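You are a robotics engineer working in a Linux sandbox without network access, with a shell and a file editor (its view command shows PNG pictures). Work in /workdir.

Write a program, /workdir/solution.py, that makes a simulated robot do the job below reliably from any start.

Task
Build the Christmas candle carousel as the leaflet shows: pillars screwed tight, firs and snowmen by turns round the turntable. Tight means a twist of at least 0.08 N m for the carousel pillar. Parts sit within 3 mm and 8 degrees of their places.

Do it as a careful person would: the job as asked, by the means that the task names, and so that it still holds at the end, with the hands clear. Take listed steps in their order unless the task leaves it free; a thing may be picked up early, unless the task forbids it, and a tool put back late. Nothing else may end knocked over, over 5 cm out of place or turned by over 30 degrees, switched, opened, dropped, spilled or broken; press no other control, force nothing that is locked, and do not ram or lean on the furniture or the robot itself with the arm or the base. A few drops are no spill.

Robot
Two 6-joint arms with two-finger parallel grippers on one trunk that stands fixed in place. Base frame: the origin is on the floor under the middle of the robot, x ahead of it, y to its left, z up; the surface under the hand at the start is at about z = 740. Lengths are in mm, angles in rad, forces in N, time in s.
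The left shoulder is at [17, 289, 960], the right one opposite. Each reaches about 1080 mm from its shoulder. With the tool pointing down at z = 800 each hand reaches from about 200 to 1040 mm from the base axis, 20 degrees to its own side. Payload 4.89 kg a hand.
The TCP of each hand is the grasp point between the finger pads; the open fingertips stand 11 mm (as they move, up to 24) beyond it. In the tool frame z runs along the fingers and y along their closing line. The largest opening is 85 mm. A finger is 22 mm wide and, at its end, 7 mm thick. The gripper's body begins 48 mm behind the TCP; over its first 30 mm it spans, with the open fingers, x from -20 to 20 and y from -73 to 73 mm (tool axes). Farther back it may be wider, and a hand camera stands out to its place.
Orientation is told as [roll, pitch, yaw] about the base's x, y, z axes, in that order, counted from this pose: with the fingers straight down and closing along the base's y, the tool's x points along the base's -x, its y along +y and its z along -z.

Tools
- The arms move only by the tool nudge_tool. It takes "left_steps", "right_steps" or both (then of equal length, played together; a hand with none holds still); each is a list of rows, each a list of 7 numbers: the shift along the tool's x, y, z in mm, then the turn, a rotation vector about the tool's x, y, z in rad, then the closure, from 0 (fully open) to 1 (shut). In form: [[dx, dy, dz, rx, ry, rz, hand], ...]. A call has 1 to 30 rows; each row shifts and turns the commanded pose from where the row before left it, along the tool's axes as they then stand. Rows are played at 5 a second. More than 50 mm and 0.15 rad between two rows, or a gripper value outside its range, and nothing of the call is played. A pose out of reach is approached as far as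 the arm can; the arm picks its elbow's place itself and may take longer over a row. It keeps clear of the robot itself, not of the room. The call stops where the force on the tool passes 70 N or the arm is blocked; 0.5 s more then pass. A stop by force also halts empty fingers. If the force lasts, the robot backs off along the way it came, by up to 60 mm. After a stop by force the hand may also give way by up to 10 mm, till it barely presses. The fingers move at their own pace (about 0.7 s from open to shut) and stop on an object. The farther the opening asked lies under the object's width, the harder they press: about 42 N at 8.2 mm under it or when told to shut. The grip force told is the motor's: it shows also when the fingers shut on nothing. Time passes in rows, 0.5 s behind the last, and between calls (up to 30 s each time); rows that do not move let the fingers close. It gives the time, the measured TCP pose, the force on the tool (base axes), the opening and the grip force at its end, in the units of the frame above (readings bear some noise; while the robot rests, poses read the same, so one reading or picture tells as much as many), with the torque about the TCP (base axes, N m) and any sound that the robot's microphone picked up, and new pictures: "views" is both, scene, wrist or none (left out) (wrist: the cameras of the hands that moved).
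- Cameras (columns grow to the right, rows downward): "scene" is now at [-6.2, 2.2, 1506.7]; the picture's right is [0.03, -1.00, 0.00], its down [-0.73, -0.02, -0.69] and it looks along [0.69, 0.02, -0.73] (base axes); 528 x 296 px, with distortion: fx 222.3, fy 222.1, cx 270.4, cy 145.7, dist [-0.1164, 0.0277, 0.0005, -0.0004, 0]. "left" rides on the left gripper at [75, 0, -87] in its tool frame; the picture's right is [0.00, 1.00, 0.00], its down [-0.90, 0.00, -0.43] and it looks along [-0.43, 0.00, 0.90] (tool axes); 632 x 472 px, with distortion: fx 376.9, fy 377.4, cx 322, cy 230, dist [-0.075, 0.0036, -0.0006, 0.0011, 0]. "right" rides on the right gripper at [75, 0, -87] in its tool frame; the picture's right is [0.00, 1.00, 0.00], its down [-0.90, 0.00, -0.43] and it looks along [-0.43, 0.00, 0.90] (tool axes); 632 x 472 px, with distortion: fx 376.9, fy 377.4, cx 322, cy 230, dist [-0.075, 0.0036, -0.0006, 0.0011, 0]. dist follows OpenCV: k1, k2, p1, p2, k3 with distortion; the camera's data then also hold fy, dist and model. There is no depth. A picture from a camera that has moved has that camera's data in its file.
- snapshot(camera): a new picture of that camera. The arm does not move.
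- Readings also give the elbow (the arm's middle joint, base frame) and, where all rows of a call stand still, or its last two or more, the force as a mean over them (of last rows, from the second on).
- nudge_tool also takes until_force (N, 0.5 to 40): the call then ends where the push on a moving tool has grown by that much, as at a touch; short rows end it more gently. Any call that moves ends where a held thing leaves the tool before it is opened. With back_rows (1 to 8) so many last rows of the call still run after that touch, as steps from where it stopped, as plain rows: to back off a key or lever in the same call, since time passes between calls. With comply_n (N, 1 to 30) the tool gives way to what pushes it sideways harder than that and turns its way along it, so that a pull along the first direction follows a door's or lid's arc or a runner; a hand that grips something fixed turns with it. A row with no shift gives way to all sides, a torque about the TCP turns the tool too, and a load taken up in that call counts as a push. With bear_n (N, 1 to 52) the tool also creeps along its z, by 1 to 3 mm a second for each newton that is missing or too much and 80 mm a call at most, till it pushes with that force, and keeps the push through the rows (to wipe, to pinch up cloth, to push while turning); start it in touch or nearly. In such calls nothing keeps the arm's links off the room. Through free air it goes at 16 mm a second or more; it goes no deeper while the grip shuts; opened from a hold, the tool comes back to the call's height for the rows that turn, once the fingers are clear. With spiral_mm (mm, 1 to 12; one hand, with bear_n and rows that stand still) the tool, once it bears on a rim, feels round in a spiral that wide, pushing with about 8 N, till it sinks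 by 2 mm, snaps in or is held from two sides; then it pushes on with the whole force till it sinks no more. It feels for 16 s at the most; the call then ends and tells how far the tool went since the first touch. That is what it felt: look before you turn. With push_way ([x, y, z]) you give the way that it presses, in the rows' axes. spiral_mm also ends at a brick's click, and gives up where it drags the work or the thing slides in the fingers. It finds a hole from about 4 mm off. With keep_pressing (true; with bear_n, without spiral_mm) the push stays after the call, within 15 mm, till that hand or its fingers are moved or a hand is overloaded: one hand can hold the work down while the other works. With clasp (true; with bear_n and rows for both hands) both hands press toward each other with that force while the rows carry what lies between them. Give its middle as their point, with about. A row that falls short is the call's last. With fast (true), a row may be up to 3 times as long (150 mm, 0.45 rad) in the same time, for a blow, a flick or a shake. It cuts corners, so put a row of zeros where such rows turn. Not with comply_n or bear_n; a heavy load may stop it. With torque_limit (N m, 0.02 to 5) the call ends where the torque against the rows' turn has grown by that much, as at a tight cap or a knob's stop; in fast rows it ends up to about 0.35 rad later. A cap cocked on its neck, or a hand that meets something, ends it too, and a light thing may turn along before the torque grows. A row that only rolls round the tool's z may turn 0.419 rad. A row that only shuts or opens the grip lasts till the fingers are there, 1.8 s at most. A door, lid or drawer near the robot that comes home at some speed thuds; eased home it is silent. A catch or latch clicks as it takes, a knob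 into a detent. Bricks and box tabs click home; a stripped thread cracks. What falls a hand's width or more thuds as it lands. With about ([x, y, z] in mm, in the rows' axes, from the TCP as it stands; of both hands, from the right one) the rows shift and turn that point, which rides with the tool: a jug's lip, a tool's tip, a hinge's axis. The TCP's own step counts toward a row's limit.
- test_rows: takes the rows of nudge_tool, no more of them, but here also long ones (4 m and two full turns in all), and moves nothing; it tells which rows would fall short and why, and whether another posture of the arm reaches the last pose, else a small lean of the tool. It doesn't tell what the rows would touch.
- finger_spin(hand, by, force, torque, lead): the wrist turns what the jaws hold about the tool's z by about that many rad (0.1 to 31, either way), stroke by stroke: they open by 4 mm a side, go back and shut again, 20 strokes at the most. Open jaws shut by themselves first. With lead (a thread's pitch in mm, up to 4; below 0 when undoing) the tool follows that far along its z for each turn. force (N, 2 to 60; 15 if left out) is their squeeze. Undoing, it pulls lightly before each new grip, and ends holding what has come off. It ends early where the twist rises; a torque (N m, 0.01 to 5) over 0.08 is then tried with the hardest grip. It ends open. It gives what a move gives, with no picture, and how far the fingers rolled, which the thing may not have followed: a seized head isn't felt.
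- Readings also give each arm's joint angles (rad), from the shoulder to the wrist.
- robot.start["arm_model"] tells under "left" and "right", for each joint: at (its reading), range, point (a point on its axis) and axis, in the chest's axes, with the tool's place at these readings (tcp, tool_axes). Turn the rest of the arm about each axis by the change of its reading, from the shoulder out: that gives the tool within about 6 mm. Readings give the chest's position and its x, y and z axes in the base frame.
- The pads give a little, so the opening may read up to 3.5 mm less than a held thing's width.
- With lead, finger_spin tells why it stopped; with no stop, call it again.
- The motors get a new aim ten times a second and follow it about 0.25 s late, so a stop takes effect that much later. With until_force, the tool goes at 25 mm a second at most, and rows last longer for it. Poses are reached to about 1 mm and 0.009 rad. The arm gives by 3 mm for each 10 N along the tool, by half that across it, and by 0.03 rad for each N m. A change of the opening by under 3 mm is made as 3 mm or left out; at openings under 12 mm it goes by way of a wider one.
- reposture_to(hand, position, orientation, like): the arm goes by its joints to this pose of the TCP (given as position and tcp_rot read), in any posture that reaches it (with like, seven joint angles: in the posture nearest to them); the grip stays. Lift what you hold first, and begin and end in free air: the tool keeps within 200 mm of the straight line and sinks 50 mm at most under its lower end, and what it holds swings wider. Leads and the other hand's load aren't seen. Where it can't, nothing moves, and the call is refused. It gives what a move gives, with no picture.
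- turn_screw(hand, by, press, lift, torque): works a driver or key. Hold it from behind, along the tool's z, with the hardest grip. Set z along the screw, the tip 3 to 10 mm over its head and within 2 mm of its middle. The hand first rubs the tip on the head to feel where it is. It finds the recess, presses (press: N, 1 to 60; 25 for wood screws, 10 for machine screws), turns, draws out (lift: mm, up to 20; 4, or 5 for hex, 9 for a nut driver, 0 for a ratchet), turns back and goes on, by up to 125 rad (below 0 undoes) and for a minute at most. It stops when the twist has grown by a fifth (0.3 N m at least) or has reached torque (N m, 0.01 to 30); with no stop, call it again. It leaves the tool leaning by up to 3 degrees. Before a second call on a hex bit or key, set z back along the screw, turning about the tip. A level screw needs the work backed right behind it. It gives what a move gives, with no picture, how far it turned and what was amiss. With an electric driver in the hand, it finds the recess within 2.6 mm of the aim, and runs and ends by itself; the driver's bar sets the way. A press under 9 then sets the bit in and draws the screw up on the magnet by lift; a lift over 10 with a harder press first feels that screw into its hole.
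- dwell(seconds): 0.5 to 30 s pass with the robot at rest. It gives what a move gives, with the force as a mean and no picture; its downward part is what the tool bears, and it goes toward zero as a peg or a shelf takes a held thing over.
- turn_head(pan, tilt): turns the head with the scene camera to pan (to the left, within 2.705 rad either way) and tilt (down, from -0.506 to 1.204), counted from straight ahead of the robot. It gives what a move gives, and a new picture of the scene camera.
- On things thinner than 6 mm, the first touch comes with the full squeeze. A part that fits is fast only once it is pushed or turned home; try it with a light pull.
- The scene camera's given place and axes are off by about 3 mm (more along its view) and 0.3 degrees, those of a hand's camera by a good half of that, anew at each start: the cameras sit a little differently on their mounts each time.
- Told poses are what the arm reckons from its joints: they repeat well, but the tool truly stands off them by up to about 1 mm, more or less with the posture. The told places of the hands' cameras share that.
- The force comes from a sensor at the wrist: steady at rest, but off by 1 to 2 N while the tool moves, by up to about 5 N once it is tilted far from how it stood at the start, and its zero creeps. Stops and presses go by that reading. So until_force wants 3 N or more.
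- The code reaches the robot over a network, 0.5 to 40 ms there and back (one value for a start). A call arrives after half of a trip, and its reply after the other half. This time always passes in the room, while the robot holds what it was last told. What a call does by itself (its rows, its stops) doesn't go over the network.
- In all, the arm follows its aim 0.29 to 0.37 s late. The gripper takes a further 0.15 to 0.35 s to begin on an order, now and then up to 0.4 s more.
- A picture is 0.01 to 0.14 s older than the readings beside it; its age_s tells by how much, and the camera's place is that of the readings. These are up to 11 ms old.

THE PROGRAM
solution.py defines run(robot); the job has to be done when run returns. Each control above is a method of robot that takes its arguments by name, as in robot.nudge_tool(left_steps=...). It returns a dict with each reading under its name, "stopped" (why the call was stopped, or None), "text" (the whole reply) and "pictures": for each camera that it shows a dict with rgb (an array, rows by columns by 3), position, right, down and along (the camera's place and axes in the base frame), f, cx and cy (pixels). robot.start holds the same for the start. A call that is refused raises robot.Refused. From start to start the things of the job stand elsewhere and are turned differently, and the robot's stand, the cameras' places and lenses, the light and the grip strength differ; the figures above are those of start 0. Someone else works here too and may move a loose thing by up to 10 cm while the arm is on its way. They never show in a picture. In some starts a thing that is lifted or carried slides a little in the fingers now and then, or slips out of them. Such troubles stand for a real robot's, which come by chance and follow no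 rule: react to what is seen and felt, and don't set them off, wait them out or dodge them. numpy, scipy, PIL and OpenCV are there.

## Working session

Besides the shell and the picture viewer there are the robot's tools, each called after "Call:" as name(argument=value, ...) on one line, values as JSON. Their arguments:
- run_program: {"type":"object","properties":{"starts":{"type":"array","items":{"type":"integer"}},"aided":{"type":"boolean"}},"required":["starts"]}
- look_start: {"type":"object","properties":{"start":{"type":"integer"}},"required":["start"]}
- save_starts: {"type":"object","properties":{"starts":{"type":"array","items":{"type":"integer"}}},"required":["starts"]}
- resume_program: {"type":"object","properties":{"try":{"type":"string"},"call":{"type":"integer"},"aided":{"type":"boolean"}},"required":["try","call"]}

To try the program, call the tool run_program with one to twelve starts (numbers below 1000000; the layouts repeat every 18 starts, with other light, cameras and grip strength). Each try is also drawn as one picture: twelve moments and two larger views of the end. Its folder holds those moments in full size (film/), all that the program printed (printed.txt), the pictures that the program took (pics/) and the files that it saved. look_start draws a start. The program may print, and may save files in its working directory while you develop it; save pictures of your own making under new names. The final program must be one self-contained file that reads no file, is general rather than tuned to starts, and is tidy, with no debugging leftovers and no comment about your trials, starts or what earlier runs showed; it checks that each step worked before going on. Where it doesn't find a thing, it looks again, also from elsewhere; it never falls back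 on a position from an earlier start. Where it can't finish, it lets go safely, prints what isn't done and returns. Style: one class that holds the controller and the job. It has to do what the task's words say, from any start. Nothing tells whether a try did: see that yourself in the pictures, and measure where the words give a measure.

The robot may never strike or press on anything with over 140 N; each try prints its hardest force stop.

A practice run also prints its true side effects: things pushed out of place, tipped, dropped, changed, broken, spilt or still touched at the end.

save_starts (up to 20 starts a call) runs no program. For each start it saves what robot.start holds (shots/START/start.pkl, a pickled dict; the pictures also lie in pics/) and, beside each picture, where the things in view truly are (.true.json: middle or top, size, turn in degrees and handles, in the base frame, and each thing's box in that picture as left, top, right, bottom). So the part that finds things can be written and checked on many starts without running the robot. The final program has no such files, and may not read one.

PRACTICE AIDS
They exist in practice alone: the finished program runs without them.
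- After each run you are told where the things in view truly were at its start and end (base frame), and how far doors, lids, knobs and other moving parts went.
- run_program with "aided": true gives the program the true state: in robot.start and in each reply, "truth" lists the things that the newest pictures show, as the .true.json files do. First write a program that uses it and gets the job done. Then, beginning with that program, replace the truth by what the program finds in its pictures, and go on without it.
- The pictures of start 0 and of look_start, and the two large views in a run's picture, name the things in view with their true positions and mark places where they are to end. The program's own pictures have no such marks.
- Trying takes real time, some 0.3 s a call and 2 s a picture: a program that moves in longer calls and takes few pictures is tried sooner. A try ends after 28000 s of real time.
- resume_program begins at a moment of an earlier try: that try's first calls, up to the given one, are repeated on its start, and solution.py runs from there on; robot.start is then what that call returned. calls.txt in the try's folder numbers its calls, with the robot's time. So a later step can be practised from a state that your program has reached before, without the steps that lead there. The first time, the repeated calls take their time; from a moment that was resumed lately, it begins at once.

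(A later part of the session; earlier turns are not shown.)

```bash
cd /workdir && cat dev/a_head.py
```

```text
"""Builds the Christmas candle carousel in the order of its leaflet.

Lengths are in mm and angles in rad, in the robot's base frame. A hand's pose is (x, y, z, yaw, tilt): its fingers
always close along a level line, and it leans by tilt so that it points along the heading yaw.
"""
from itertools import product
from types import SimpleNamespace as Bag

import cv2
import numpy as np
from scipy import ndimage, optimize, spatial
from scipy.spatial.transform import Rotation

UP = np.array([0.0, 0.0, 1.0])
SIDE = {'left': 1, 'right': -1}
TABLE = 740.0
CELL = 2.5
WIDEST = 85.3
CAMERA = np.array([75.0, 0.0, -87.0])
CLEAR_SIGHT = np.array([-0.284, 0.0, 0.959])
LONGEST_SPAN = 810.0
STUD, CUP, SOCKET = 66.0, 72.0, 32.0
THREAD = 8 * np.pi
TIGHT = 0.12

# profile: (radius, height) from foot to top. looks: rings (colour, height, inner and outer radius) that mark the part.
# grip: the height at which it is held, which then lies reach beyond the TCP; width: the opening there.
# entry: the height over the table at which its foot meets what takes it; seat: where the foot comes to rest.
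PARTS = {
    'base': Bag(count=1, colour='brown', profile=[(91.5, 0), (92, 14), (88, 18)],
                looks=[('brown', 18, 50, 58), ('brown', 18, 84, 88), ('table', 0, 98, 106)]),
    'fan': Bag(count=1, colour='red', profile=[(10.8, 20), (10.8, 37), (8, 40)],
               looks=[('red', 30, 0, 6), ('red', 38, 0, 5), ('wood', 10, 22, 28), ('table', 0, 84, 90)],
               grip=30, reach=17, width=21.6, tilts=(0.2, 0, 0.35, 0.5), entry=211, seat=191),
    'turntable': Bag(count=1, colour='wood',
                     profile=[(46.6, 0), (46.8, 6), (8.2, 6), (8.2, 97), (5, 100), (2.3, 100), (2.3, 189.7)],
                     looks=[('wood', 6, 38, 43), ('wood', 6, 14, 24), ('wood', 50, 0, 4), ('wood', 90, 0, 4),
                            ('table', 0, 50, 56)],
                     grip=172, reach=5, width=4.7, tilts=(0, 0.15, 0.3, 0.45, 0.6), entry=30, seat=21),
    'bridge': Bag(count=1, colour='brown', looks=[('brown', 11, 0, 9)],
                  grip=7, reach=18, width=24.1, tilts=(0, 0.15, 0.3, 0.45, -0.2, -0.4), entry=211, seat=143.5),
    'pillar': Bag(count=2, colour='wood',
                  profile=[(12.4, 0), (12.5, 16), (9.5, 22), (9.5, 114), (12, 119), (11.9, 126), (4, 126), (4, 148), (3, 149)],
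                  looks=[('wood', 10, 0, 9), ('wood', 50, 0, 6), ('wood', 85, 0, 6), ('wood', 120, 0, 7), ('table', 0, 17, 23)],
                  grip=122.5, reach=5, width=23.8, tilts=(0, 0.15, 0.3, 0.45, 0.6), entry=30, seat=22),
    'candle': Bag(count=4, colour='red', profile=[(7.9, 0), (8, 53), (3, 61.5)],
                  looks=[('red', 20, 0, 5), ('red', 32, 0, 5), ('red', 50, 0, 5)],
                  grip=42, reach=12, width=15.6, tilts=(0.1, 0, 0.2, 0.3, 0.4, 0.5, 0.6, -0.2), entry=31, seat=18),
    'fir': Bag(count=2, colour='green',
               profile=[(9.7, 0), (9.7, 16), (11.8, 17), (7.3, 29), (9.4, 30), (5, 42), (6.5, 43), (2.8, 56)],
               looks=[('green', 8, 0, 6), ('green', 20, 0, 7), ('green', 45, 0, 3), ('table', 0, 15, 20)],
               grip=23, reach=18, width=23.8, tilts=(0.4, 0.5, 0.3, 0.6, 0.2), entry=33, seat=26),
    'snowman': Bag(count=2, colour='white',
                   profile=[(9.9, 0), (10, 10), (9.3, 11), (11, 17), (11, 25), (7.2, 30), (7.2, 33), (8.2, 37), (8.2, 41),
                            (6.5, 44), (8.6, 44), (8.6, 46), (5.5, 46), (5.5, 54)],
                   looks=[('white', 8, 0, 7), ('white', 18, 0, 7), ('table', 0, 14, 19)],
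                   grip=23, reach=18, width=21.6, tilts=(0.4, 0.5, 0.3, 0.6, 0.2), entry=33, seat=26),
    'finial': Bag(count=2, colour='red', profile=[(9.9, 0), (9.9, 15), (9, 19.5), (7.2, 23), (3.2, 27.5), (0.5, 28.7)],
                  looks=[('red', 6, 0, 7), ('red', 20, 0, 5), ('table', 0, 14, 19)],
                  grip=14, reach=18, width=19.4, tilts=(0.2, 0, 0.35, 0.5, 0.6), entry=167, seat=155),
}


class Setback(Exception):
    """A step did not work out."""


# ---- Geometry

def unit(v):
    return v / (np.linalg.norm(v, axis=-1, keepdims=True) + 1e-12)


def dot(a, b):
    return (a * b).sum(-1)


def length(v):
    return np.sqrt(dot(v, v))


def turn(vector):
    return Rotation.from_rotvec(vector).as_matrix()


def turn_of(matrix):
    return Rotation.from_matrix(matrix).as_rotvec()


def heading(angle):
    return np.stack([np.cos(angle), np.sin(angle), np.zeros_like(angle, dtype=float)], -1)


def yaw_of(part):
    return np.arctan2(part.axes[1, 0], part.axes[0, 0])


def wrap(angle, period=2 * np.pi):
    return (angle + period / 2) % period - period / 2


def circle(radius, count):
    return radius * heading(np.arange(count) * 2 * np.pi / count)


def placed(part, points):
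    return part.foot + points @ part.axes.T


def shifted(part, change, pivot):
    """A copy of the part, shifted by change[:3] and turned by change[3:] about the pivot."""
    spin = turn(change[3:])
    return Bag(kind=part.kind, foot=pivot + spin @ (part.foot - pivot) + change[:3], axes=spin @ part.axes)


def surface_rings(kind):
    """The part's surface as a stack of rings of points, in its own frame."""
    if kind == 'bridge':
        half = np.vstack([np.linspace([-82, -12, 0], [82, -12, 0], 111), np.linspace([82, -12, 0], [82, 12, 0], 17)])
        return np.array([np.vstack([half, -half]) + h * UP for h in np.linspace(0, 12, 9)])
    profile = np.array(PARTS[kind].profile, float)
    steps = [np.linspace(a, b, int(abs(b[1] - a[1]) / 1.2) + 1, endpoint=False) for a, b in zip(profile, profile[1:])]
    count = 48 if profile[:, 0].max() < 20 else 160
    return np.array([circle(r, count) + h * UP for r, h in np.vstack([*steps, profile[-1:]])])


def filling_balls(kind):
    """Balls (x, y, z, radius) that fill the part, in its own frame."""
    if kind == 'bridge':
        return np.array([[x, y, 6, 7.5] for x in np.linspace(-76, 76, 20) for y in (-6, 6)])
    discs = {'base': [(83, 9, 9), (60, 9, 9), (35, 9, 9), (10, 9, 9)], 'turntable': [(41, 6, 6), (22, 6, 6)],
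             'fan': [(68, 11, 10), (48, 11, 10), (28, 11, 10)]}.get(kind, [])
    balls = [[*(p + h * UP), size] for radius, h, size in discs for p in circle(radius, int(radius * 0.5))]
    if kind == 'base':
        return np.array(balls + [[*(p + 20 * UP), 12] for p in circle(CUP, 8)[1::2]])
    radius, height = np.array([(r, h) for r, h in PARTS[kind].profile if r < 20]).T
    for h in np.arange(height[0] + 7, height[-1] - 1, 4.0):
        balls.append([0, 0, h, min(np.interp(h + np.array([-2, 0, 2]), height, radius).max(), height[-1] + 2 - h)])
    return np.array(balls)


RINGS = {kind: surface_rings(kind) for kind in PARTS}
BALLS = {kind: filling_balls(kind) for kind in PARTS}


def balls_of(part):
    return np.c_[placed(part, BALLS[part.kind][:, :3]), BALLS[part.kind][:, 3]]


# ---- The robot's shape and reach

def hand_axes(yaw, tilt):
    ahead, c, s = heading(yaw), np.cos(tilt)[..., None], np.sin(tilt)[..., None]
    return np.stack([-c * ahead - s * UP, heading(yaw + np.pi / 2), s * ahead - c * UP], -1)


def hand_poses(point, in_tool, yaws, tilts):
    """The poses that put a point of the tool frame at a point of the room."""
    yaws, tilts = np.broadcast_arrays(np.atleast_1d(yaws).astype(float), tilts)
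    return np.c_[point - hand_axes(yaws, tilts) @ in_tool, yaws, tilts]


def hand_boxes(opening):
    """Boxes (low and high corner, tool frame) round one finger's four links and round the gripper's body."""
    y = opening / 2
    tip = np.sqrt(57.2 ** 2 - (y - 5.2) ** 2) - 33.2
    wide = 64 + 0.26 * y
    return np.array([[[-11, y, tip - 6], [11, y + 8, tip]],
                     [[-11.5, y, tip - 34], [11.5, y + 13.5, tip - 6]],
                     [[-14, y, tip - 56], [14, y + 31, tip - 32]],
                     [[-18, y * 0.6, -52], [18, y * 0.65 + 48, max(tip - 54, -50)]],
                     [[-20, -wide, -100], [20, wide, -49]],
                     [[-53, -17, -120], [-20, 17, -83]],
                     [[64, -16, -118], [99, 16, -83]],
                     [[20, -16, -128], [70, 16, -98]]])


def corners(boxes):
    return boxes[:, np.indices((2, 2, 2)).reshape(3, -1).T, np.arange(3)]


def arm_shape(hand, poses):
    """Where the arm's joints are at these poses, and whether it reaches them."""
    axes = hand_axes(poses[:, 3], poses[:, 4])
    along = axes[:, :, 2]
    shoulder = np.array([60.0, 420.0 * SIDE[hand], 960.0])
    wrist = poses[:, :3] - 242 * along
    x, y, _ = (wrist - shoulder).T
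    azimuth = np.arctan2(y, x) + SIDE[hand] * np.arcsin(134 / np.maximum(np.hypot(x, y), 135))
    ahead, across = heading(azimuth), heading(azimuth + np.pi / 2)
    link = unit(np.cross(along, across))
    knuckle = wrist - 100 * link
    out, rise = dot(knuckle - shoulder, ahead), knuckle[:, 2] - shoulder[2]
    span = np.hypot(out, rise)
    lift = np.arctan2(rise, out) + np.arccos(np.clip((span ** 2 + 425 ** 2 - 392 ** 2) / (2 * 425 * span), -1, 1))
    elbow = shoulder + 425 * (np.cos(lift)[:, None] * ahead + np.sin(lift)[:, None] * UP)
    forearm = shoulder + out[:, None] * ahead + rise[:, None] * UP
    roll = np.arctan2(dot(axes[:, :, 1], link), -dot(axes[:, :, 0], link))
    tubes = [(wrist + 127 * along, wrist - 20 * along, 41), (wrist, knuckle, 44), (knuckle, forearm, 50), (forearm, elbow, 52)]
    return Bag(axes=axes, azimuth=azimuth, span=span, out=out, rise=rise, tubes=tubes,
               reaches=(span < LONGEST_SPAN) & (span > 250) & (abs(roll) < 2.95) & (abs(dot(along, across)) < 0.85))


def unwound(hand, poses):
    """The same poses, with their yaw counted the way the wrist can get there."""
    poses = np.array(poses, float, ndmin=2)
    azimuth = arm_shape(hand, poses).azimuth
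    poses[:, 3] = azimuth + wrap(poses[:, 3] - azimuth)
    return poses


def within_reach(hand, poses):
    """The poses, drawn toward the shoulder where they lie too far out."""
    poses = np.array(poses, float, ndmin=2)
    for _ in range(2):
        arm = arm_shape(hand, poses)
        excess = arm.out - np.sqrt(np.maximum((LONGEST_SPAN - 1) ** 2 - arm.rise ** 2, 0))
        poses[:, :3] -= np.maximum(excess, 0)[:, None] * heading(arm.azimuth)
    return poses


def raised(poses, height):
    return poses + np.multiply.outer(height, [0, 0, 1, 0, 0])


def clearance(hand, poses, opening, balls, load=None):
    """How far the arm, the hand and its load (balls in the tool frame) stay from the table and the balls; -99 out of reach."""
    arm, boxes = arm_shape(hand, poses), hand_boxes(opening)
    gaps = poses[:, 2] + (arm.axes[:, 2] @ corners(boxes).reshape(-1, 3).T).min(1) - TABLE
    gaps = np.where(arm.reaches, np.where(gaps < 1, gaps, 4 * gaps), -99)
    for first in range(0, len(poses), 64):
        index = first + np.flatnonzero(arm.reaches[first:first + 64])
        if not len(index):
            continue
        for start, end, radius in arm.tubes:
            start, end = start[index, None], end[index, None]
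            ends = np.vstack([start, end])[:, 0]
            near = balls[np.all((balls[:, :3] > ends.min(0) - 110) & (balls[:, :3] < ends.max(0) + 110), axis=1)]
            share = np.clip(dot(near[:, :3] - start, end - start) / dot(end - start, end - start), 0, 1)
            apart = length(near[:, :3] - start - share[..., None] * (end - start)) - near[:, 3] - radius
            gaps[index] = np.minimum(gaps[index], apart.min(1, initial=60))
        tcp = poses[index, :3]
        near = balls[np.all((balls[:, :2] > tcp[:, :2].min(0) - 190) & (balls[:, :2] < tcp[:, :2].max(0) + 190), axis=1)]
        local = (near[:, :3] - tcp[:, None]) @ arm.axes[index]
        if load is not None and len(near):
            nearest, which = spatial.cKDTree(load[:, :3]).query(local, distance_upper_bound=70)
            apart = nearest - np.r_[load[:, 3], 0][which] - near[:, 3]
            gaps[index] = np.minimum(gaps[index], apart.min(1))
        local[..., 1] = abs(local[..., 1])
        for low, high in boxes:
            apart = length(local - np.clip(local, low, high)) - near[:, 3]
            gaps[index] = np.minimum(gaps[index], apart.min(1, initial=60))
    return gaps


def leg(hand, start, end, step, swing):
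    """Poses from just after start to end, at most step and swing apart."""
    change = end - start
    count = int(max(1, np.ceil(length(change[:3]) / step), np.ceil(length(change[3:]) / swing)))
    return within_reach(hand, np.linspace(start, end, count + 1)[1:])


# ---- Pictures

def project(view, points):
    q = (points - view.p) @ view.R
    depth = np.maximum(q[..., 2], 1e-3)
    x, y = np.clip(q[..., 0] / depth, -1.6, 1.6), np.clip(q[..., 1] / depth, -1.2, 1.2)
    k1, k2, p1, p2, k3 = view.dist
    r = x * x + y * y
    m = 1 + r * (k1 + r * (k2 + r * k3))
    return np.stack([x * m + 2 * p1 * x * y + p2 * (r + 2 * x * x),
                     y * m + p1 * (r + 2 * y * y) + 2 * p2 * x * y], -1) * view.f + view.c


def sample(image, uv):
    """The image's values at these pixels; zero outside it."""
    flat = uv.reshape(-1, 2).astype(np.float32)
    count = len(flat)
    flat = np.vstack([flat, np.zeros((256 - count % 256, 2), np.float32)]).reshape(-1, 256, 2)
    values = cv2.remap(image, flat, None, cv2.INTER_LINEAR).reshape(-1, *image.shape[2:])
    return values[:count].reshape(*uv.shape[:-1], *image.shape[2:])


def chroma(rgb):
    logs = np.log(cv2.GaussianBlur(rgb, (0, 0), 0.7) + 8)
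    return logs[..., 0] - logs[..., 1], logs[..., 2] - logs[..., 1]


def colour_masks(rgb):
    u, v = chroma(rgb)
    light = rgb.mean(-1)
    warm = (u - v > 0.2) & (u > -0.1)
    red = (u > 0.62) & (v > -0.33)
    masks = {'table': (v - u > 0.27) & (v > 0.11) & (light > 22),
             'red': red,
             'green': (u < -0.3) & (v < 0.04),
             'white': (abs(u) < 0.15) & (v > -0.12) & (v - u < 0.24) & ~warm & (light > 90),
             'brown': warm & ~red & (u + v > -0.06),
             'wood': warm & (u + v < -0.1),
             'brass': warm & (u + v < -0.6)}
    return {name: mask.astype(np.float32) for name, mask in masks.items()}


def make_view(picture, error, gains):
    """A picture with its camera and its colours sorted; they are balanced on the blue table top."""
    rgb = picture['rgb'].astype(np.float32)
    u, v = chroma(rgb)
    blue = (v - u > 0.27) & (v > 0.08) & (rgb[..., 2] > 50)
    if blue.sum() > 3000:
        gains = np.array([85, 110, 145], np.float32) / np.median(rgb[blue], axis=0)
    left, _, right = np.linalg.svd(np.array([picture['right'], picture['down'], picture['along']], float).T)
    view = Bag(told_p=np.array(picture['position'], float), told_R=left @ right, dist=np.array(picture['dist'], float),
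               f=np.array([picture['f'], picture['fy']]), c=np.array([picture['cx'], picture['cy']]), gains=gains,
               rgb=rgb * gains, masks=colour_masks(rgb * gains), open=np.ones(rgb.shape[:2], np.float32))
    return remount(view, error)


def remount(view, error):
    view.p = view.told_p + view.told_R @ error[:3]
    view.R = view.told_R @ turn(error[3:])
    return view


def cover(view, shapes):
    """Mask of the pixels behind convex shapes, each given by its points."""
    mask = np.zeros(view.rgb.shape[:2], np.uint8)
    for points in shapes:
        cv2.fillConvexPoly(mask, cv2.convexHull(np.round(project(view, points) * 16).astype(np.int32)), 1, shift=4)
    return mask


def hide_fingers(view, position, axes, opening):
    finger = corners(hand_boxes(opening)[:4])
    hidden = cover(view, position + np.vstack([finger, finger * [1, -1, 1]]) @ axes.T)
    view.open = 1 - cv2.dilate(hidden, np.ones((11, 11), np.uint8)).astype(np.float32)
    for mask in view.masks.values():
        mask *= view.open


def showing(view, part):
    """The shares of the part's marks that show its colours and that show bare table; None where it is out of view."""
    looks = [(colour, project(view, placed(part, circle((inner + outer) / 2, 12) + height * UP)))
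             for colour, height, inner, outer in PARTS[part.kind].looks if colour != 'table']
    seen = sum(sample(view.open, uv).sum() for _, uv in looks)
    if seen < 8 * len(looks):
        return None
    return Bag(own=sum(sample(view.masks[colour], uv).sum() for colour, uv in looks) / seen,
               table=sum(sample(view.masks['table'], uv).sum() for _, uv in looks) / seen)


# ---- Finding parts on a map of the table

def table_grid(low, high):
    x, y = np.meshgrid(np.arange(low[0], high[0], CELL), np.arange(low[1], high[1], CELL), indexing='ij')
    return np.stack([x, y, np.full_like(x, TABLE)], -1)


def ring(inner, outer):
    steps = np.arange(-int(outer / CELL), int(outer / CELL) + 1) * CELL
    radius = np.hypot(steps[:, None], steps)
    return ((radius >= inner) & (radius <= outer)).astype(np.uint8)


def smear(image, kernel):
    return cv2.filter2D(image, -1, (kernel / kernel.sum()).astype(np.float32), borderType=cv2.BORDER_CONSTANT)


def bare_table(views, grid):
    return np.max([sample(cv2.erode(view.masks['table'], np.ones((2, 2))), project(view, grid)) for view in views], axis=0)


def agreement(views, points, colour):
    """How well the views agree that these points have this colour, from -1 (table shows there) to 1."""
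    votes, seen = 0, 0.2
    for view in views:
        uv = project(view, points)
        votes = votes + sample(view.masks[colour] - view.masks['table'], uv)
        seen = seen + sample(view.open, uv)
    return (votes / seen).astype(np.float32)


def likeness(kind, views, grid, bare):
    """For each cell, how much it looks like the foot of such a part, and at which yaw."""
    if kind == 'bridge':
        brown, steps = agreement(views, grid + 11 * UP, 'brown'), np.arange(-38, 39) * CELL
        yaws, scores = np.arange(0, np.pi, np.pi / 48), []
        for yaw in yaws:
            along = abs(steps[:, None] * np.cos(yaw) + steps * np.sin(yaw))
            across = abs(steps * np.cos(yaw) - steps[:, None] * np.sin(yaw))
            inside = smear(brown, (along < 80) & (across < 10))
            outside = smear(bare, (along < 92) & (across < 22) & ((along > 86) | (across > 16)))
            scores.append(0.7 * np.minimum(inside, outside + 0.15) + 0.15 * (inside + outside))
        return np.max(scores, axis=0), yaws[np.argmax(scores, axis=0)]
    scores = [smear(bare + 0.15 if colour == 'table' else agreement(views, grid + height * UP, colour), ring(inner, outer))
              for colour, height, inner, outer in PARTS[kind].looks]
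    return cv2.GaussianBlur(0.7 * np.min(scores, axis=0) + 0.3 * np.mean(scores, axis=0), (0, 0), 0.7), np.zeros(bare.shape)


def footprint(grid, part, margin):
    balls = balls_of(part)
    apart, which = spatial.cKDTree(balls[:, :2]).query(grid[..., :2], distance_upper_bound=margin + 14)
    return apart - np.r_[balls[:, 3], 0][which] < margin


def stacked_balls(grid, cells, heights):
    """Balls that stand for something unknown over these cells."""
    inner = cv2.erode(cells.astype(np.uint8), ring(0, 7.5))
    rims = cv2.findContours(inner, cv2.RETR_EXTERNAL, cv2.CHAIN_APPROX_NONE)[0]
    return np.array([[*grid[i, j, :2], TABLE + h, 11] for rim in rims for j, i in rim[::6, 0] for h in heights]).reshape(-1, 4)


# ---- Fitting parts to their edges

def outline(view, part):
    """The part's own points that lie on its outline in this view, and the outline's normals there."""
    stack = placed(part, RINGS[part.kind])
    mask = cover(view, [stack[i:i + 2, ::2].reshape(-1, 3) for i in range(len(stack) - 1)])
    contours = cv2.findContours(mask, cv2.RETR_EXTERNAL, cv2.CHAIN_APPROX_NONE)[0]
    if not contours:
        return np.zeros((0, 3)), np.zeros((0, 2))
    marks = np.vstack(contours)[::2, 0]
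    slope = np.gradient(cv2.GaussianBlur(mask.astype(np.float32), (0, 0), 1.8))
    normals = -unit(np.stack([slope[1], slope[0]], -1)[marks[:, 1], marks[:, 0]])
    uv = project(view, stack.reshape(-1, 3))
    gaps, near = spatial.cKDTree(uv).query(marks, 24)
    outward = np.where(gaps < 3, dot(uv[near] - marks[:, None], normals[:, None]) - 0.1 * gaps, -9)
    keep = (outward.max(1) > -1.5) & (sample(view.open, marks + 3 * normals) > 0.5)
    return RINGS[part.kind].reshape(-1, 3)[near[np.arange(len(marks)), outward.argmax(1)]][keep], normals[keep]


def best_peaks(steps, strength, weight):
    """For each line, the place and the weighted strength of its best peak."""
    middle = strength[:, 1:-1]
    worth = (strength * weight)[:, 1:-1] * (middle >= strength[:, :-2]) * (middle > strength[:, 2:])
    k, i = worth.argmax(1) + 1, np.arange(len(strength))
    a, b, c = strength[i, k - 1], strength[i, k], strength[i, k + 1]
    return steps[k] + 0.25 * np.clip(0.5 * (a - c) / (a - 2 * b + c - 1e-9), -1, 1), worth.max(1, initial=0)


def colour_edges(view, uv, normals, colour, reach):
    """Where, along each normal, the colour ends; and whether it does."""
    steps = np.arange(-reach - 3, reach + 3.01, 0.25)
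    lines = uv[:, None] + steps[:, None] * normals[:, None]
    strength = length(ndimage.gaussian_filter1d(sample(view.rgb, lines), 2.5, axis=1, order=1))
    inside, shown = sample(view.masks[colour], lines), sample(view.open, lines)
    weight = inside[:, :-24] * (1 - (0.7 if colour == 'brown' else 1) * inside[:, 24:]) * shown[:, 24:]
    offset, worth = best_peaks(steps[12:-12], strength[:, 12:-12], weight)
    return uv + offset[:, None] * normals, worth > 1


def robust_solve(misfit, amounts, reach):
    """Least squares that heeds outliers little; the amounts count in standard deviations."""
    def cost(x):
        r = misfit(x) / (0.25 * reach)
        return np.r_[0.5 * np.sign(r) * np.sqrt(np.log1p(r * r)), x]
    return optimize.least_squares(cost, amounts, method='lm').x


def fit_outline(views, part, freedom, reaches=(10, 5, 2.5), pivot=None):
    """The part as it fits its outline in the views. Each row of freedom is a move (shift, turn) that it may have made."""
    pivot, freedom = part.foot if pivot is None else pivot, np.array(freedom, float)
    amounts = np.zeros(len(freedom))
    for reach in reaches:
        guess, marks, total = shifted(part, amounts @ freedom, pivot), [], 10
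        for view in views:
            points, normals = outline(view, guess)
            edges, found = colour_edges(view, project(view, placed(guess, points)), normals, PARTS[part.kind].colour, reach)
            marks.append((view, points[found], normals[found], edges[found]))
            total += len(points)

        def misfit(x):
            trial = shifted(part, x @ freedom, pivot)
            return np.concatenate([dot(project(v, placed(trial, p)) - e, n) for v, p, n, e in marks])

        amounts = robust_solve(misfit, amounts, reach)
    result = shifted(part, amounts @ freedom, pivot)
    result.support = (abs(misfit(amounts)) < 1.3).sum() / total
    return result


def cup_rims(state):
    return state[:3] + 31 * UP + CUP * heading(state[3] + np.pi / 4 + np.arange(4) * np.pi / 2)[:, None] + circle(12.15, 40)


def rim_edges(view, rims, reach):
    """Where the brass of the cups' rims ends, near where they should be."""
    uv = project(view, rims)
    along = np.roll(uv, -1, 1) - np.roll(uv, 1, 1)
    normals = unit(np.stack([along[..., 1], -along[..., 0]], -1))
    normals = (normals * np.sign(dot(normals, uv - uv.mean(1, keepdims=True)))[..., None]).reshape(-1, 2)
    steps = np.arange(-reach, reach + 0.01, 0.25)
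    lines = uv.reshape(-1, 1, 2) + steps[:, None] * normals[:, None]
    fall = -ndimage.gaussian_filter1d(sample(view.rgb[..., 1] - view.rgb[..., 2], lines), 3, axis=1, order=1)
    brass = sample(cv2.dilate(view.masks['brass'], np.ones((3, 3))), lines - 2 * normals[:, None])
    offset, worth = best_peaks(steps, fall, brass * sample(view.open, lines + 2 * normals[:, None]))
    return uv.reshape(-1, 2) + offset[:, None] * normals, normals, worth > 2


def fit_cups(views, base, error, spread, reaches=(10, 5, 3, 2)):
    """The base as it fits its cups' rims. spread: how far its x, y, z, yaw and, if given, the camera's mount may be off."""
    start, amounts = np.r_[base.foot[:2], TABLE, yaw_of(base), error], np.zeros(len(spread))

    def state(x):
        return start + np.r_[x * spread, np.zeros(10 - len(x))]

    def misfit(x):
        rims = cup_rims(state(x)).reshape(-1, 3)
        return np.concatenate([dot(project(remount(v, state(x)[4:]), rims) - e, n)[ok] for v, (e, n, ok) in zip(views, marks)])

    for reach in reaches:
        marks = [rim_edges(remount(view, state(amounts)[4:]), cup_rims(state(amounts)), reach) for view in views]
        amounts = robust_solve(misfit, amounts, reach)
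    found = state(amounts)
    return Bag(kind='base', foot=found[:3], axes=turn(found[3] * UP), error=found[4:],
               support=(abs(misfit(amounts)) < 0.8).sum() / (160 * len(views)))


def fit_sockets(view, turntable, shift, swing):
    """The turntable as it fits the bright rims of its sockets, within shift and swing of where it should be."""
    light = np.log(view.rgb.mean(-1) + 10)
    bands = np.array([circle(radius, 32) for radius in (10.3, 12.2, 14.1)])

    def ridge(moves):
        yaws = yaw_of(turntable) + moves[:, 2:] + np.arange(4) * np.pi / 2
        centres = turntable.foot + 12 * UP + (moves * [1, 1, 0])[:, None] + SOCKET * heading(yaws)
        uv = project(view, centres[:, :, None, None] + bands)
        inner, rim, outer = np.moveaxis(sample(light, uv), 2, 0)
        wood = sample(view.masks['wood'], uv[:, :, 1])
        return ((np.clip(rim - inner, -0.15, 0.15) + np.clip(rim - outer, -0.15, 0.15)) * wood).mean((1, 2))

    steps = np.arange(-shift, shift + 0.1)
    moves = np.array(list(product(steps, steps, np.arange(-swing, swing + 0.01, 0.025))))
    best = moves[ridge(moves).argmax()]
    for size in (0.4, 0.15, 0.05):
        moves = best + np.array(list(product(range(-2, 3), repeat=3))) * [size, size, size / SOCKET]
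        best = moves[ridge(moves).argmax()]
    result = shifted(turntable, np.r_[best[:2], 0, 0, 0, best[2]], turntable.foot)
    result.support = ridge(best[None])[0]
    return result
```

```bash
cd /workdir && sed -n 1,340p dev/b_class.py
```

```text
class CarouselBuilder:
    """Drives both arms through the steps of the leaflet."""

    def __init__(self, robot):
        self.robot = robot
        self.readings = robot.start
        self.opening = {hand: WIDEST for hand in SIDE}
        self.mount = {camera: np.zeros(6) for camera in ('scene', *SIDE)}
        self.gains = {camera: np.ones(3, np.float32) for camera in self.mount}
        self.front = None
        self.base = None
        self.loose = []
        self.mounted = []
        self.clutter = np.zeros((0, 4))
        self.room = None
        self.held = None

    # ---- Moving the arms

    def tool(self, hand):
        axes = Rotation.from_euler('xyz', self.readings[hand + '_tcp_rot']).as_matrix() * [-1, 1, -1]
        return np.array(self.readings[hand + '_position'], float), axes

    def pose(self, hand):
        position, axes = self.tool(hand)
        return unwound(hand, [*position, np.arctan2(-axes[0, 1], axes[1, 1]), np.arctan2(-axes[2, 0], -axes[2, 2])])[0]

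    def play(self, hand, steps, **options):
        """Plays steps (shift and turn in the tool's axes) and tells whether all of them ran."""
        closure = float(np.clip((WIDEST - self.opening[hand]) / 85.8, 0, 1))
        rows = [[*map(float, step), closure] for step in steps]
        for first in range(0, len(rows), 30):
            self.readings = self.robot.nudge_tool(**{hand + '_steps': rows[first:first + 30]}, **options)
            self.check_grip()
            if self.readings['stopped']:
                return False
        return True

    def steps_through(self, hand, poses):
        position, axes = self.tool(hand)
        steps = []
        for pose in poses:
            after = hand_axes(pose[3], pose[4])
            steps.append(np.r_[(pose[:3] - position) @ axes, turn_of(axes.T @ after)])
            position, axes = pose[:3], after
        return steps

    def follow(self, hand, stations, step=42, **options):
        """Goes in straight legs from station to station, with a short rest at each."""
        start, poses = self.pose(hand), []
        for station in stations:
            if length(station - start) > 1e-3:
                poses += list(leg(hand, start, station, step, 0.135))
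                poses.append(poses[-1])
                start = station
        return self.play(hand, self.steps_through(hand, poses), **options)

    def set_opening(self, hand, opening):
        if opening != self.opening[hand]:
            self.opening[hand] = opening
            self.play(hand, [np.zeros(6)])

    def obstacles(self, without=None):
        parts = [part for part in (self.base, *self.loose, *self.mounted) if part is not None and part is not without]
        return np.vstack([self.clutter, *map(balls_of, parts)])

    def route(self, hand, start, goal, opening, load):
        """The stations of the best way up, across and down again, or None."""
        balls, lowest = self.obstacles(), max(start[2], goal[2])
        detours = [None] + [end[:3] + offset for end in (goal, start) for offset in circle(130, 8)]
        ways = []
        for height, detour in product(lowest + np.array([0, 20, 45, 75, 110, 150, 200, 260]), detours):
            stations = [start, raised(start, height - start[2]), raised(goal, height - goal[2]), goal]
            if detour is not None:
                stations.insert(2, np.r_[detour[:2], height, (start[3:] + goal[3:]) / 2])
            effort = length(np.diff(stations, axis=0)[:, :3]).sum() + (0 if detour is None else 80)
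            if load is None and length(goal[:2] - start[:2]) > 60:
                effort += 2.5 * max(TABLE + 240 - height, 0)
            if height < TABLE + 480 or height == lowest:
                ways.append((effort, stations))
        best, least = None, np.inf
        for effort, stations in sorted(ways, key=lambda way: way[0]):
            if effort >= least:
                break
            legs = [leg(hand, a, b, 9, 0.08) for a, b in zip(stations, stations[1:])]
            poses = np.vstack(legs)
            away = np.minimum(length(poses[:, :3] - start[:3]), length(poses[:, :3] - goal[:3]))
            gaps = clearance(hand, poses, opening, balls, load)
            across = gaps[len(legs[0]) - 1:len(poses) - len(legs[-1])]
            effort += 15 * max(28 - across.min(), 0)
            if np.all(gaps > np.minimum(0.15 * away - 2, 4)) and across.min() > 3 and effort < least:
                best, least = stations, effort
        return best

    def travel(self, hand, goal):
        """Brings the hand to the pose, clear of all that is known, with the other arm out of the way."""
        other = 'left' if hand == 'right' else 'right'
        if self.pose(other)[1] * SIDE[other] < 470:
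            self.park(other)
        self.move_clear(hand, goal)

    def move_clear(self, hand, goal):
        goal = within_reach(hand, unwound(hand, goal))[0]
        load = balls_of(self.held) if self.holds(hand) else None
        opening = self.readings[hand + '_width']
        stations = self.route(hand, self.pose(hand), goal, opening, load)
        if stations is None:
            raise Setback('there is no free way for the %s hand' % hand)
        if not self.follow(hand, stations[1:], 42 if load is None else 30) or length(self.pose(hand)[:3] - goal[:3]) > 6:
            raise Setback('the %s hand was stopped on its way' % hand)

    def park(self, hand):
        self.move_clear(hand, [480, 500 * SIDE[hand], TABLE + 340, 0, 0])

    def settle(self, hand, point, in_tool):
        """Brings a point of the tool frame over a point of the room; the last bit by the wrist, whose steps are finest."""
        for attempt in range(5):
            position, axes = self.tool(hand)
            error = (point - position - axes @ in_tool) * [1, 1, 0]
            if length(error) < 0.22 + 0.04 * attempt:
                return
            if length(error) > 0.9:
                self.play(hand, [np.r_[error @ axes, 0, 0, 0], np.zeros(6)])
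            else:
                lever, error = in_tool + 242 * UP, error @ axes
                spin = np.cross(lever, error) / dot(lever, lever)
                along = lever * dot(lever, error) / dot(lever, lever)
                self.play(hand, [np.r_[np.cross(spin, 242 * UP) + along, spin], np.zeros(6)])

    def lift(self, hand, height, step=15, **options):
        """Moves straight up, or down for a negative height; tells whether it got all the way."""
        count = int(np.ceil(abs(height) / step))
        return self.play(hand, [np.r_[height / count * self.tool(hand)[1][2], 0, 0, 0]] * count, **options)

    # ---- Looking

    def look(self, camera):
        view = make_view(self.robot.snapshot(camera=camera)['pictures'][camera], self.mount[camera], self.gains[camera])
        view.camera, self.gains[camera] = camera, view.gains
        if camera in SIDE:
            hide_fingers(view, *self.tool(camera), self.readings[camera + '_width'])
        return view

    def look_from(self, hand, target, distance, yaw, tilt):
        """Looks at the target from the free pose that is nearest to this yaw and tilt."""
        yaws, tilts = np.array(list(product(np.arange(-np.pi, np.pi, 0.2), (0, 0.15, 0.3, 0.45, 0.6)))).T
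        poses = hand_poses(target, CAMERA + distance * CLEAR_SIGHT, yaws, tilts)
        gaps = clearance(hand, poses, WIDEST, self.obstacles())
        cost = abs(wrap(yaws - yaw)) + 2 * abs(tilts - tilt) + 0.2 * np.maximum(30 - gaps, 0)
        if gaps[cost.argmin()] < 12:
            return []
        self.travel(hand, poses[cost.argmin()])
        return [self.look(hand)]

    def find_table(self):
        grid = table_grid((250, -200), (900, 200))
        for tilt in (None, 0.95, 0.7):
            if tilt:
                self.readings = self.robot.turn_head(pan=0.0, tilt=tilt)
            rows = np.flatnonzero(bare_table([self.look('scene')], grid).mean(1) > 0.5)
            if len(rows) > 20:
                self.front = grid[rows[0], 0, 0]
                return
        raise Setback('the table is not in sight')

    def overview(self, shift):
        """Pictures of the whole table from high above, by both hands."""
        views = []
        for hand, side in SIDE.items():
            self.set_opening(hand, WIDEST)
            for x, y, z, yaw, tilt in ((90, 330, 340, 0, -0.1), (300, 370, 320, -0.25, 0), (330, 110, 310, -0.25, 0),
                                       (90, 90, 340, 0, -0.1)):
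                self.travel(hand, [self.front + x + shift, side * (y + shift), TABLE + z, side * yaw, tilt])
                views.append(self.look(hand))
        return views

    def take_stock(self, views):
        """Finds the base, the loose parts and all else that stands on the table; tells which parts are missing."""
        grid = table_grid((self.front - 20, -660), (self.front + 720, 660))
        bare = bare_table(views, grid)
        seen = np.max([sample(view.open, project(view, grid)) for view in views], axis=0) > 0.5
        labels = ndimage.label(bare > 0.5)[0]
        top = np.zeros(bare.shape, np.uint8)
        cv2.fillConvexPoly(top, cv2.convexHull(cv2.findNonZero(np.uint8(labels == np.bincount(labels[labels > 0]).argmax()))), 1)
        top = cv2.erode(top, ring(0, 8), borderValue=0) > 0
        vacant, tall, found, missing = top.copy(), None, [], []
        for kind, spec in PARTS.items():
            if kind == 'turntable':
                unknown = np.uint8(vacant & seen & (bare < 0.5))
                tall = cv2.dilate(cv2.morphologyEx(unknown, cv2.MORPH_OPEN, ring(0, 58)), ring(0, 28)) & unknown
                vacant &= cv2.dilate(tall, ring(0, 5)) == 0
            wanted = spec.count - sum(part.kind == kind for part in self.mounted)
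            score, yaws = likeness(kind, views, grid, bare) if wanted else (None, None)
            for _ in range(wanted):
                cell = np.unravel_index(np.where(vacant, score, -1).argmax(), score.shape)
                if score[cell] < (0.35 if kind == 'base' else 0.55):
                    missing.append(kind)
                    continue
                found.append(Bag(kind=kind, foot=grid[cell].copy(), axes=turn(yaws[cell] * UP)))
                vacant &= ~footprint(grid, found[-1], 9)
        if 'base' in missing:
            return missing
        low = cv2.morphologyEx(np.uint8(vacant & seen & (bare < 0.5)), cv2.MORPH_OPEN, ring(0, 14))
        self.clutter = np.vstack([stacked_balls(grid, tall, np.arange(10, 235, 18)), stacked_balls(grid, low, [9])])
        self.room = grid[cv2.erode(np.uint8(vacant & (bare > 0.5)), ring(0, 45), borderValue=0) > 0]
        self.loose = found[1:]
        self.move_base(self.orient_base(views, found[0]))
        return missing

    def orient_base(self, views, base):
        """The base with the yaw of its studs' line, found from its cups and from what stands on the studs."""
        moves = np.array(list(product(range(-8, 9, 2), range(-8, 9, 2), np.arange(0, np.pi / 2, 0.03))))
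        rims = np.array([cup_rims(np.r_[base.foot + [x, y, 0], yaw])[:, ::4] for x, y, yaw in moves])
        rims -= 0.1 * (rims - rims.mean(2, keepdims=True))
        x, y, yaw = moves[agreement(views, rims, 'brass').mean((1, 2)).argmax()]
        foot = base.foot + [x, y, 0]
        studs = foot + STUD * heading(yaw + np.arange(4) * np.pi / 2)[:, None] + np.multiply.outer([21, 24, 27], UP)
        marks = agreement(views, studs, 'wood').sum(1)
        yaw += np.pi / 2 * (marks[1] + marks[3] > marks[0] + marks[2])
        if self.base is not None:
            yaw = yaw_of(self.base) + wrap(yaw - yaw_of(self.base), np.pi)
        return Bag(kind='base', foot=foot, axes=turn(yaw * UP))

    def move_base(self, seen):
        """Notes where the base now is, and with it all that is mounted on it."""
        swing = seen.axes @ self.base.axes.T if self.base else np.eye(3)
        self.base = self.base or Bag(kind='base')
        self.base.foot, self.base.axes = seen.foot, seen.axes
        for part in self.mounted:
            part.axes = swing @ part.axes
            part.foot = placed(part.place.host, part.place.offset)

    def calibrate(self, hand):
        """Finds how the hand's camera sits on its mount, from three looks at the base's cups."""
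        views, facing = [], -0.45 * SIDE[hand]
        for yaw, tilt in ((1.1 * SIDE[hand], 0), (0, 0.6), (-1.1 * SIDE[hand], 0)):
            views += self.look_from(hand, self.base.foot + 31 * UP, 300, facing + yaw, tilt)
        seen = fit_cups(views, self.base, self.mount[hand], [10, 10, 0.25, 0.1, 1.5, 1.5, 2.5, 0.003, 0.003, 0.003])
        if len(views) < 3 or seen.support < 0.5:
            raise Setback('the base is not where it was seen')
        self.mount[hand] = seen.error
        self.move_base(seen)
        return views

    def survey(self):
        """Looks over the table till all parts are found, each time from other places."""
        views = []
        for shift in (0, 60, -50):
            views += self.overview(shift)
            missing = self.take_stock(views)
            for hand in ('right', 'left'):
                if 'base' not in missing and not self.mount[hand].any():
                    views += self.calibrate(hand)
                    missing = self.take_stock([remount(view, self.mount[view.camera]) for view in views])
            if not missing:
                return
        raise Setback('not found: ' + ', '.join(missing))

    def sight_base(self, view):
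        seen = fit_cups([view], self.base, self.mount[view.camera], [4, 4, 0.3, 0.03])
        if seen.support < 0.1:
            return False
        self.move_base(seen)
        return True

    def sight(self, view, part):
        """Corrects a standing part's place from a close look; tells whether it is there."""
        freedom = np.diag([8, 8, 0, 0, 0, 0.1])[[0, 1, 5] if part.kind == 'bridge' else [0, 1]]
        seen = fit_outline([view], part, freedom, (18, 10, 5, 2.5))
        if seen.support < 0.3:
            return False
        if part.kind == 'turntable':
            seen = fit_sockets(view, seen, 3, np.pi / 4)
        part.foot, part.axes = seen.foot, seen.axes
        return True

    # ---- Choosing grips

    def grip_options(self, hand, part, tilt, offset, opening, heights, straight):
        """Poses in which the hand has the part by its grip, from all sides, and what each is worth."""
        spec = PARTS[part.kind]
        yaws = yaw_of(part) + np.array([0, np.pi]) if part.kind == 'bridge' else np.arange(0, 2 * np.pi, np.pi / 24)
        point = part.foot + spec.grip * UP - offset * heading(yaws)
        poses = unwound(hand, hand_poses(point, spec.reach * UP, yaws, tilt))
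        balls, gaps = self.obstacles(part), np.full(len(poses), 12.0)
        for height in heights:
            alive = gaps > 1.5
            higher = raised(poses[alive], height)
            room = clearance(hand, higher if height <= straight else within_reach(hand, higher), opening, balls)
            gaps[alive] = np.minimum(gaps[alive], room)
        arm = arm_shape(hand, raised(poses, straight))
        worth = gaps - 0.08 * np.maximum(arm.span - 770, 0) - 0.7 * abs(poses[:, 3] - arm.azimuth)
        return poses, np.where(gaps > 1.5, worth, -np.inf)

    def plan(self, part, goal, drop):
        """The best way to take the part and to lower it by drop onto the goal with the same grip, or None."""
        spec, best = PARTS[part.kind], None
        for hand, (rank, tilt), offset in product(SIDE, enumerate(spec.tilts), (30, -30) if part.kind == 'bridge' else (0,)):
            bonus = -0.5 * rank - 0.1 * length(self.pose(hand)[:2] - part.foot[:2]) / 100
            if best and best.worth > 24 + bonus:
                continue
            takes, take_worth = self.grip_options(hand, part, tilt, offset, spec.width + 13, (0, 15, 35, 60, 90), 15)
            if take_worth.max() == -np.inf:
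                continue
            heights = (0, drop / 2, drop + 5, drop + 25, drop + 50, drop + 80)
            puts, put_worth = self.grip_options(hand, goal, tilt, offset, spec.width + 9, heights, drop + 5)
            worth = take_worth.max() + put_worth.max() + bonus
            if worth > (best.worth if best else -np.inf):
                best = Bag(hand=hand, tilt=tilt, offset=offset, worth=worth,
                           take=takes[take_worth.argmax()], put=puts[put_worth.argmax()])
        return best

    def plan_sweep(self, part, wanted):
        """The hand, the tilt and the range of yaws in which the part is best turned about its own axis."""
        spec, balls, best = PARTS[part.kind], self.obstacles(part), None
        for hand, tilt in product(SIDE, spec.tilts):
            point = part.foot + spec.grip * UP
            yaws = arm_shape(hand, hand_poses(point, np.zeros(3), 0, 0)).azimuth + np.arange(-2.8, 2.81, 0.1)
            poses = hand_poses(point, spec.reach * UP, yaws, tilt)
            free = (clearance(hand, poses, spec.width + 11, balls) > 5) & (arm_shape(hand, raised(poses, 12)).span < 803)
            for run in ndimage.find_objects(ndimage.label(free)[0]):
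                low, high = yaws[run].min(), yaws[run].max()
                worth = min(high - low, wanted) - 2 * tilt - 0.001 * length(self.pose(hand)[:2] - point[:2])
                if high - low > 0.5 and (best is None or worth > best.worth):
                    spare = max(high - low - wanted, 0) / 2
                    best = Bag(hand=hand, tilt=tilt, low=low + spare, high=high - spare, worth=worth)
        if best is None:
            raise Setback('no hand can turn the ' + part.kind)
        return best

    # ---- Taking and carrying

    def holds(self, hand):
        return self.held is not None and self.held.hand == hand

    def check_grip(self):
        if self.held and self.readings[self.held.hand + '_width'] < 0.65 * PARTS[self.held.kind].width:
            kind, self.held = self.held.kind, None
```

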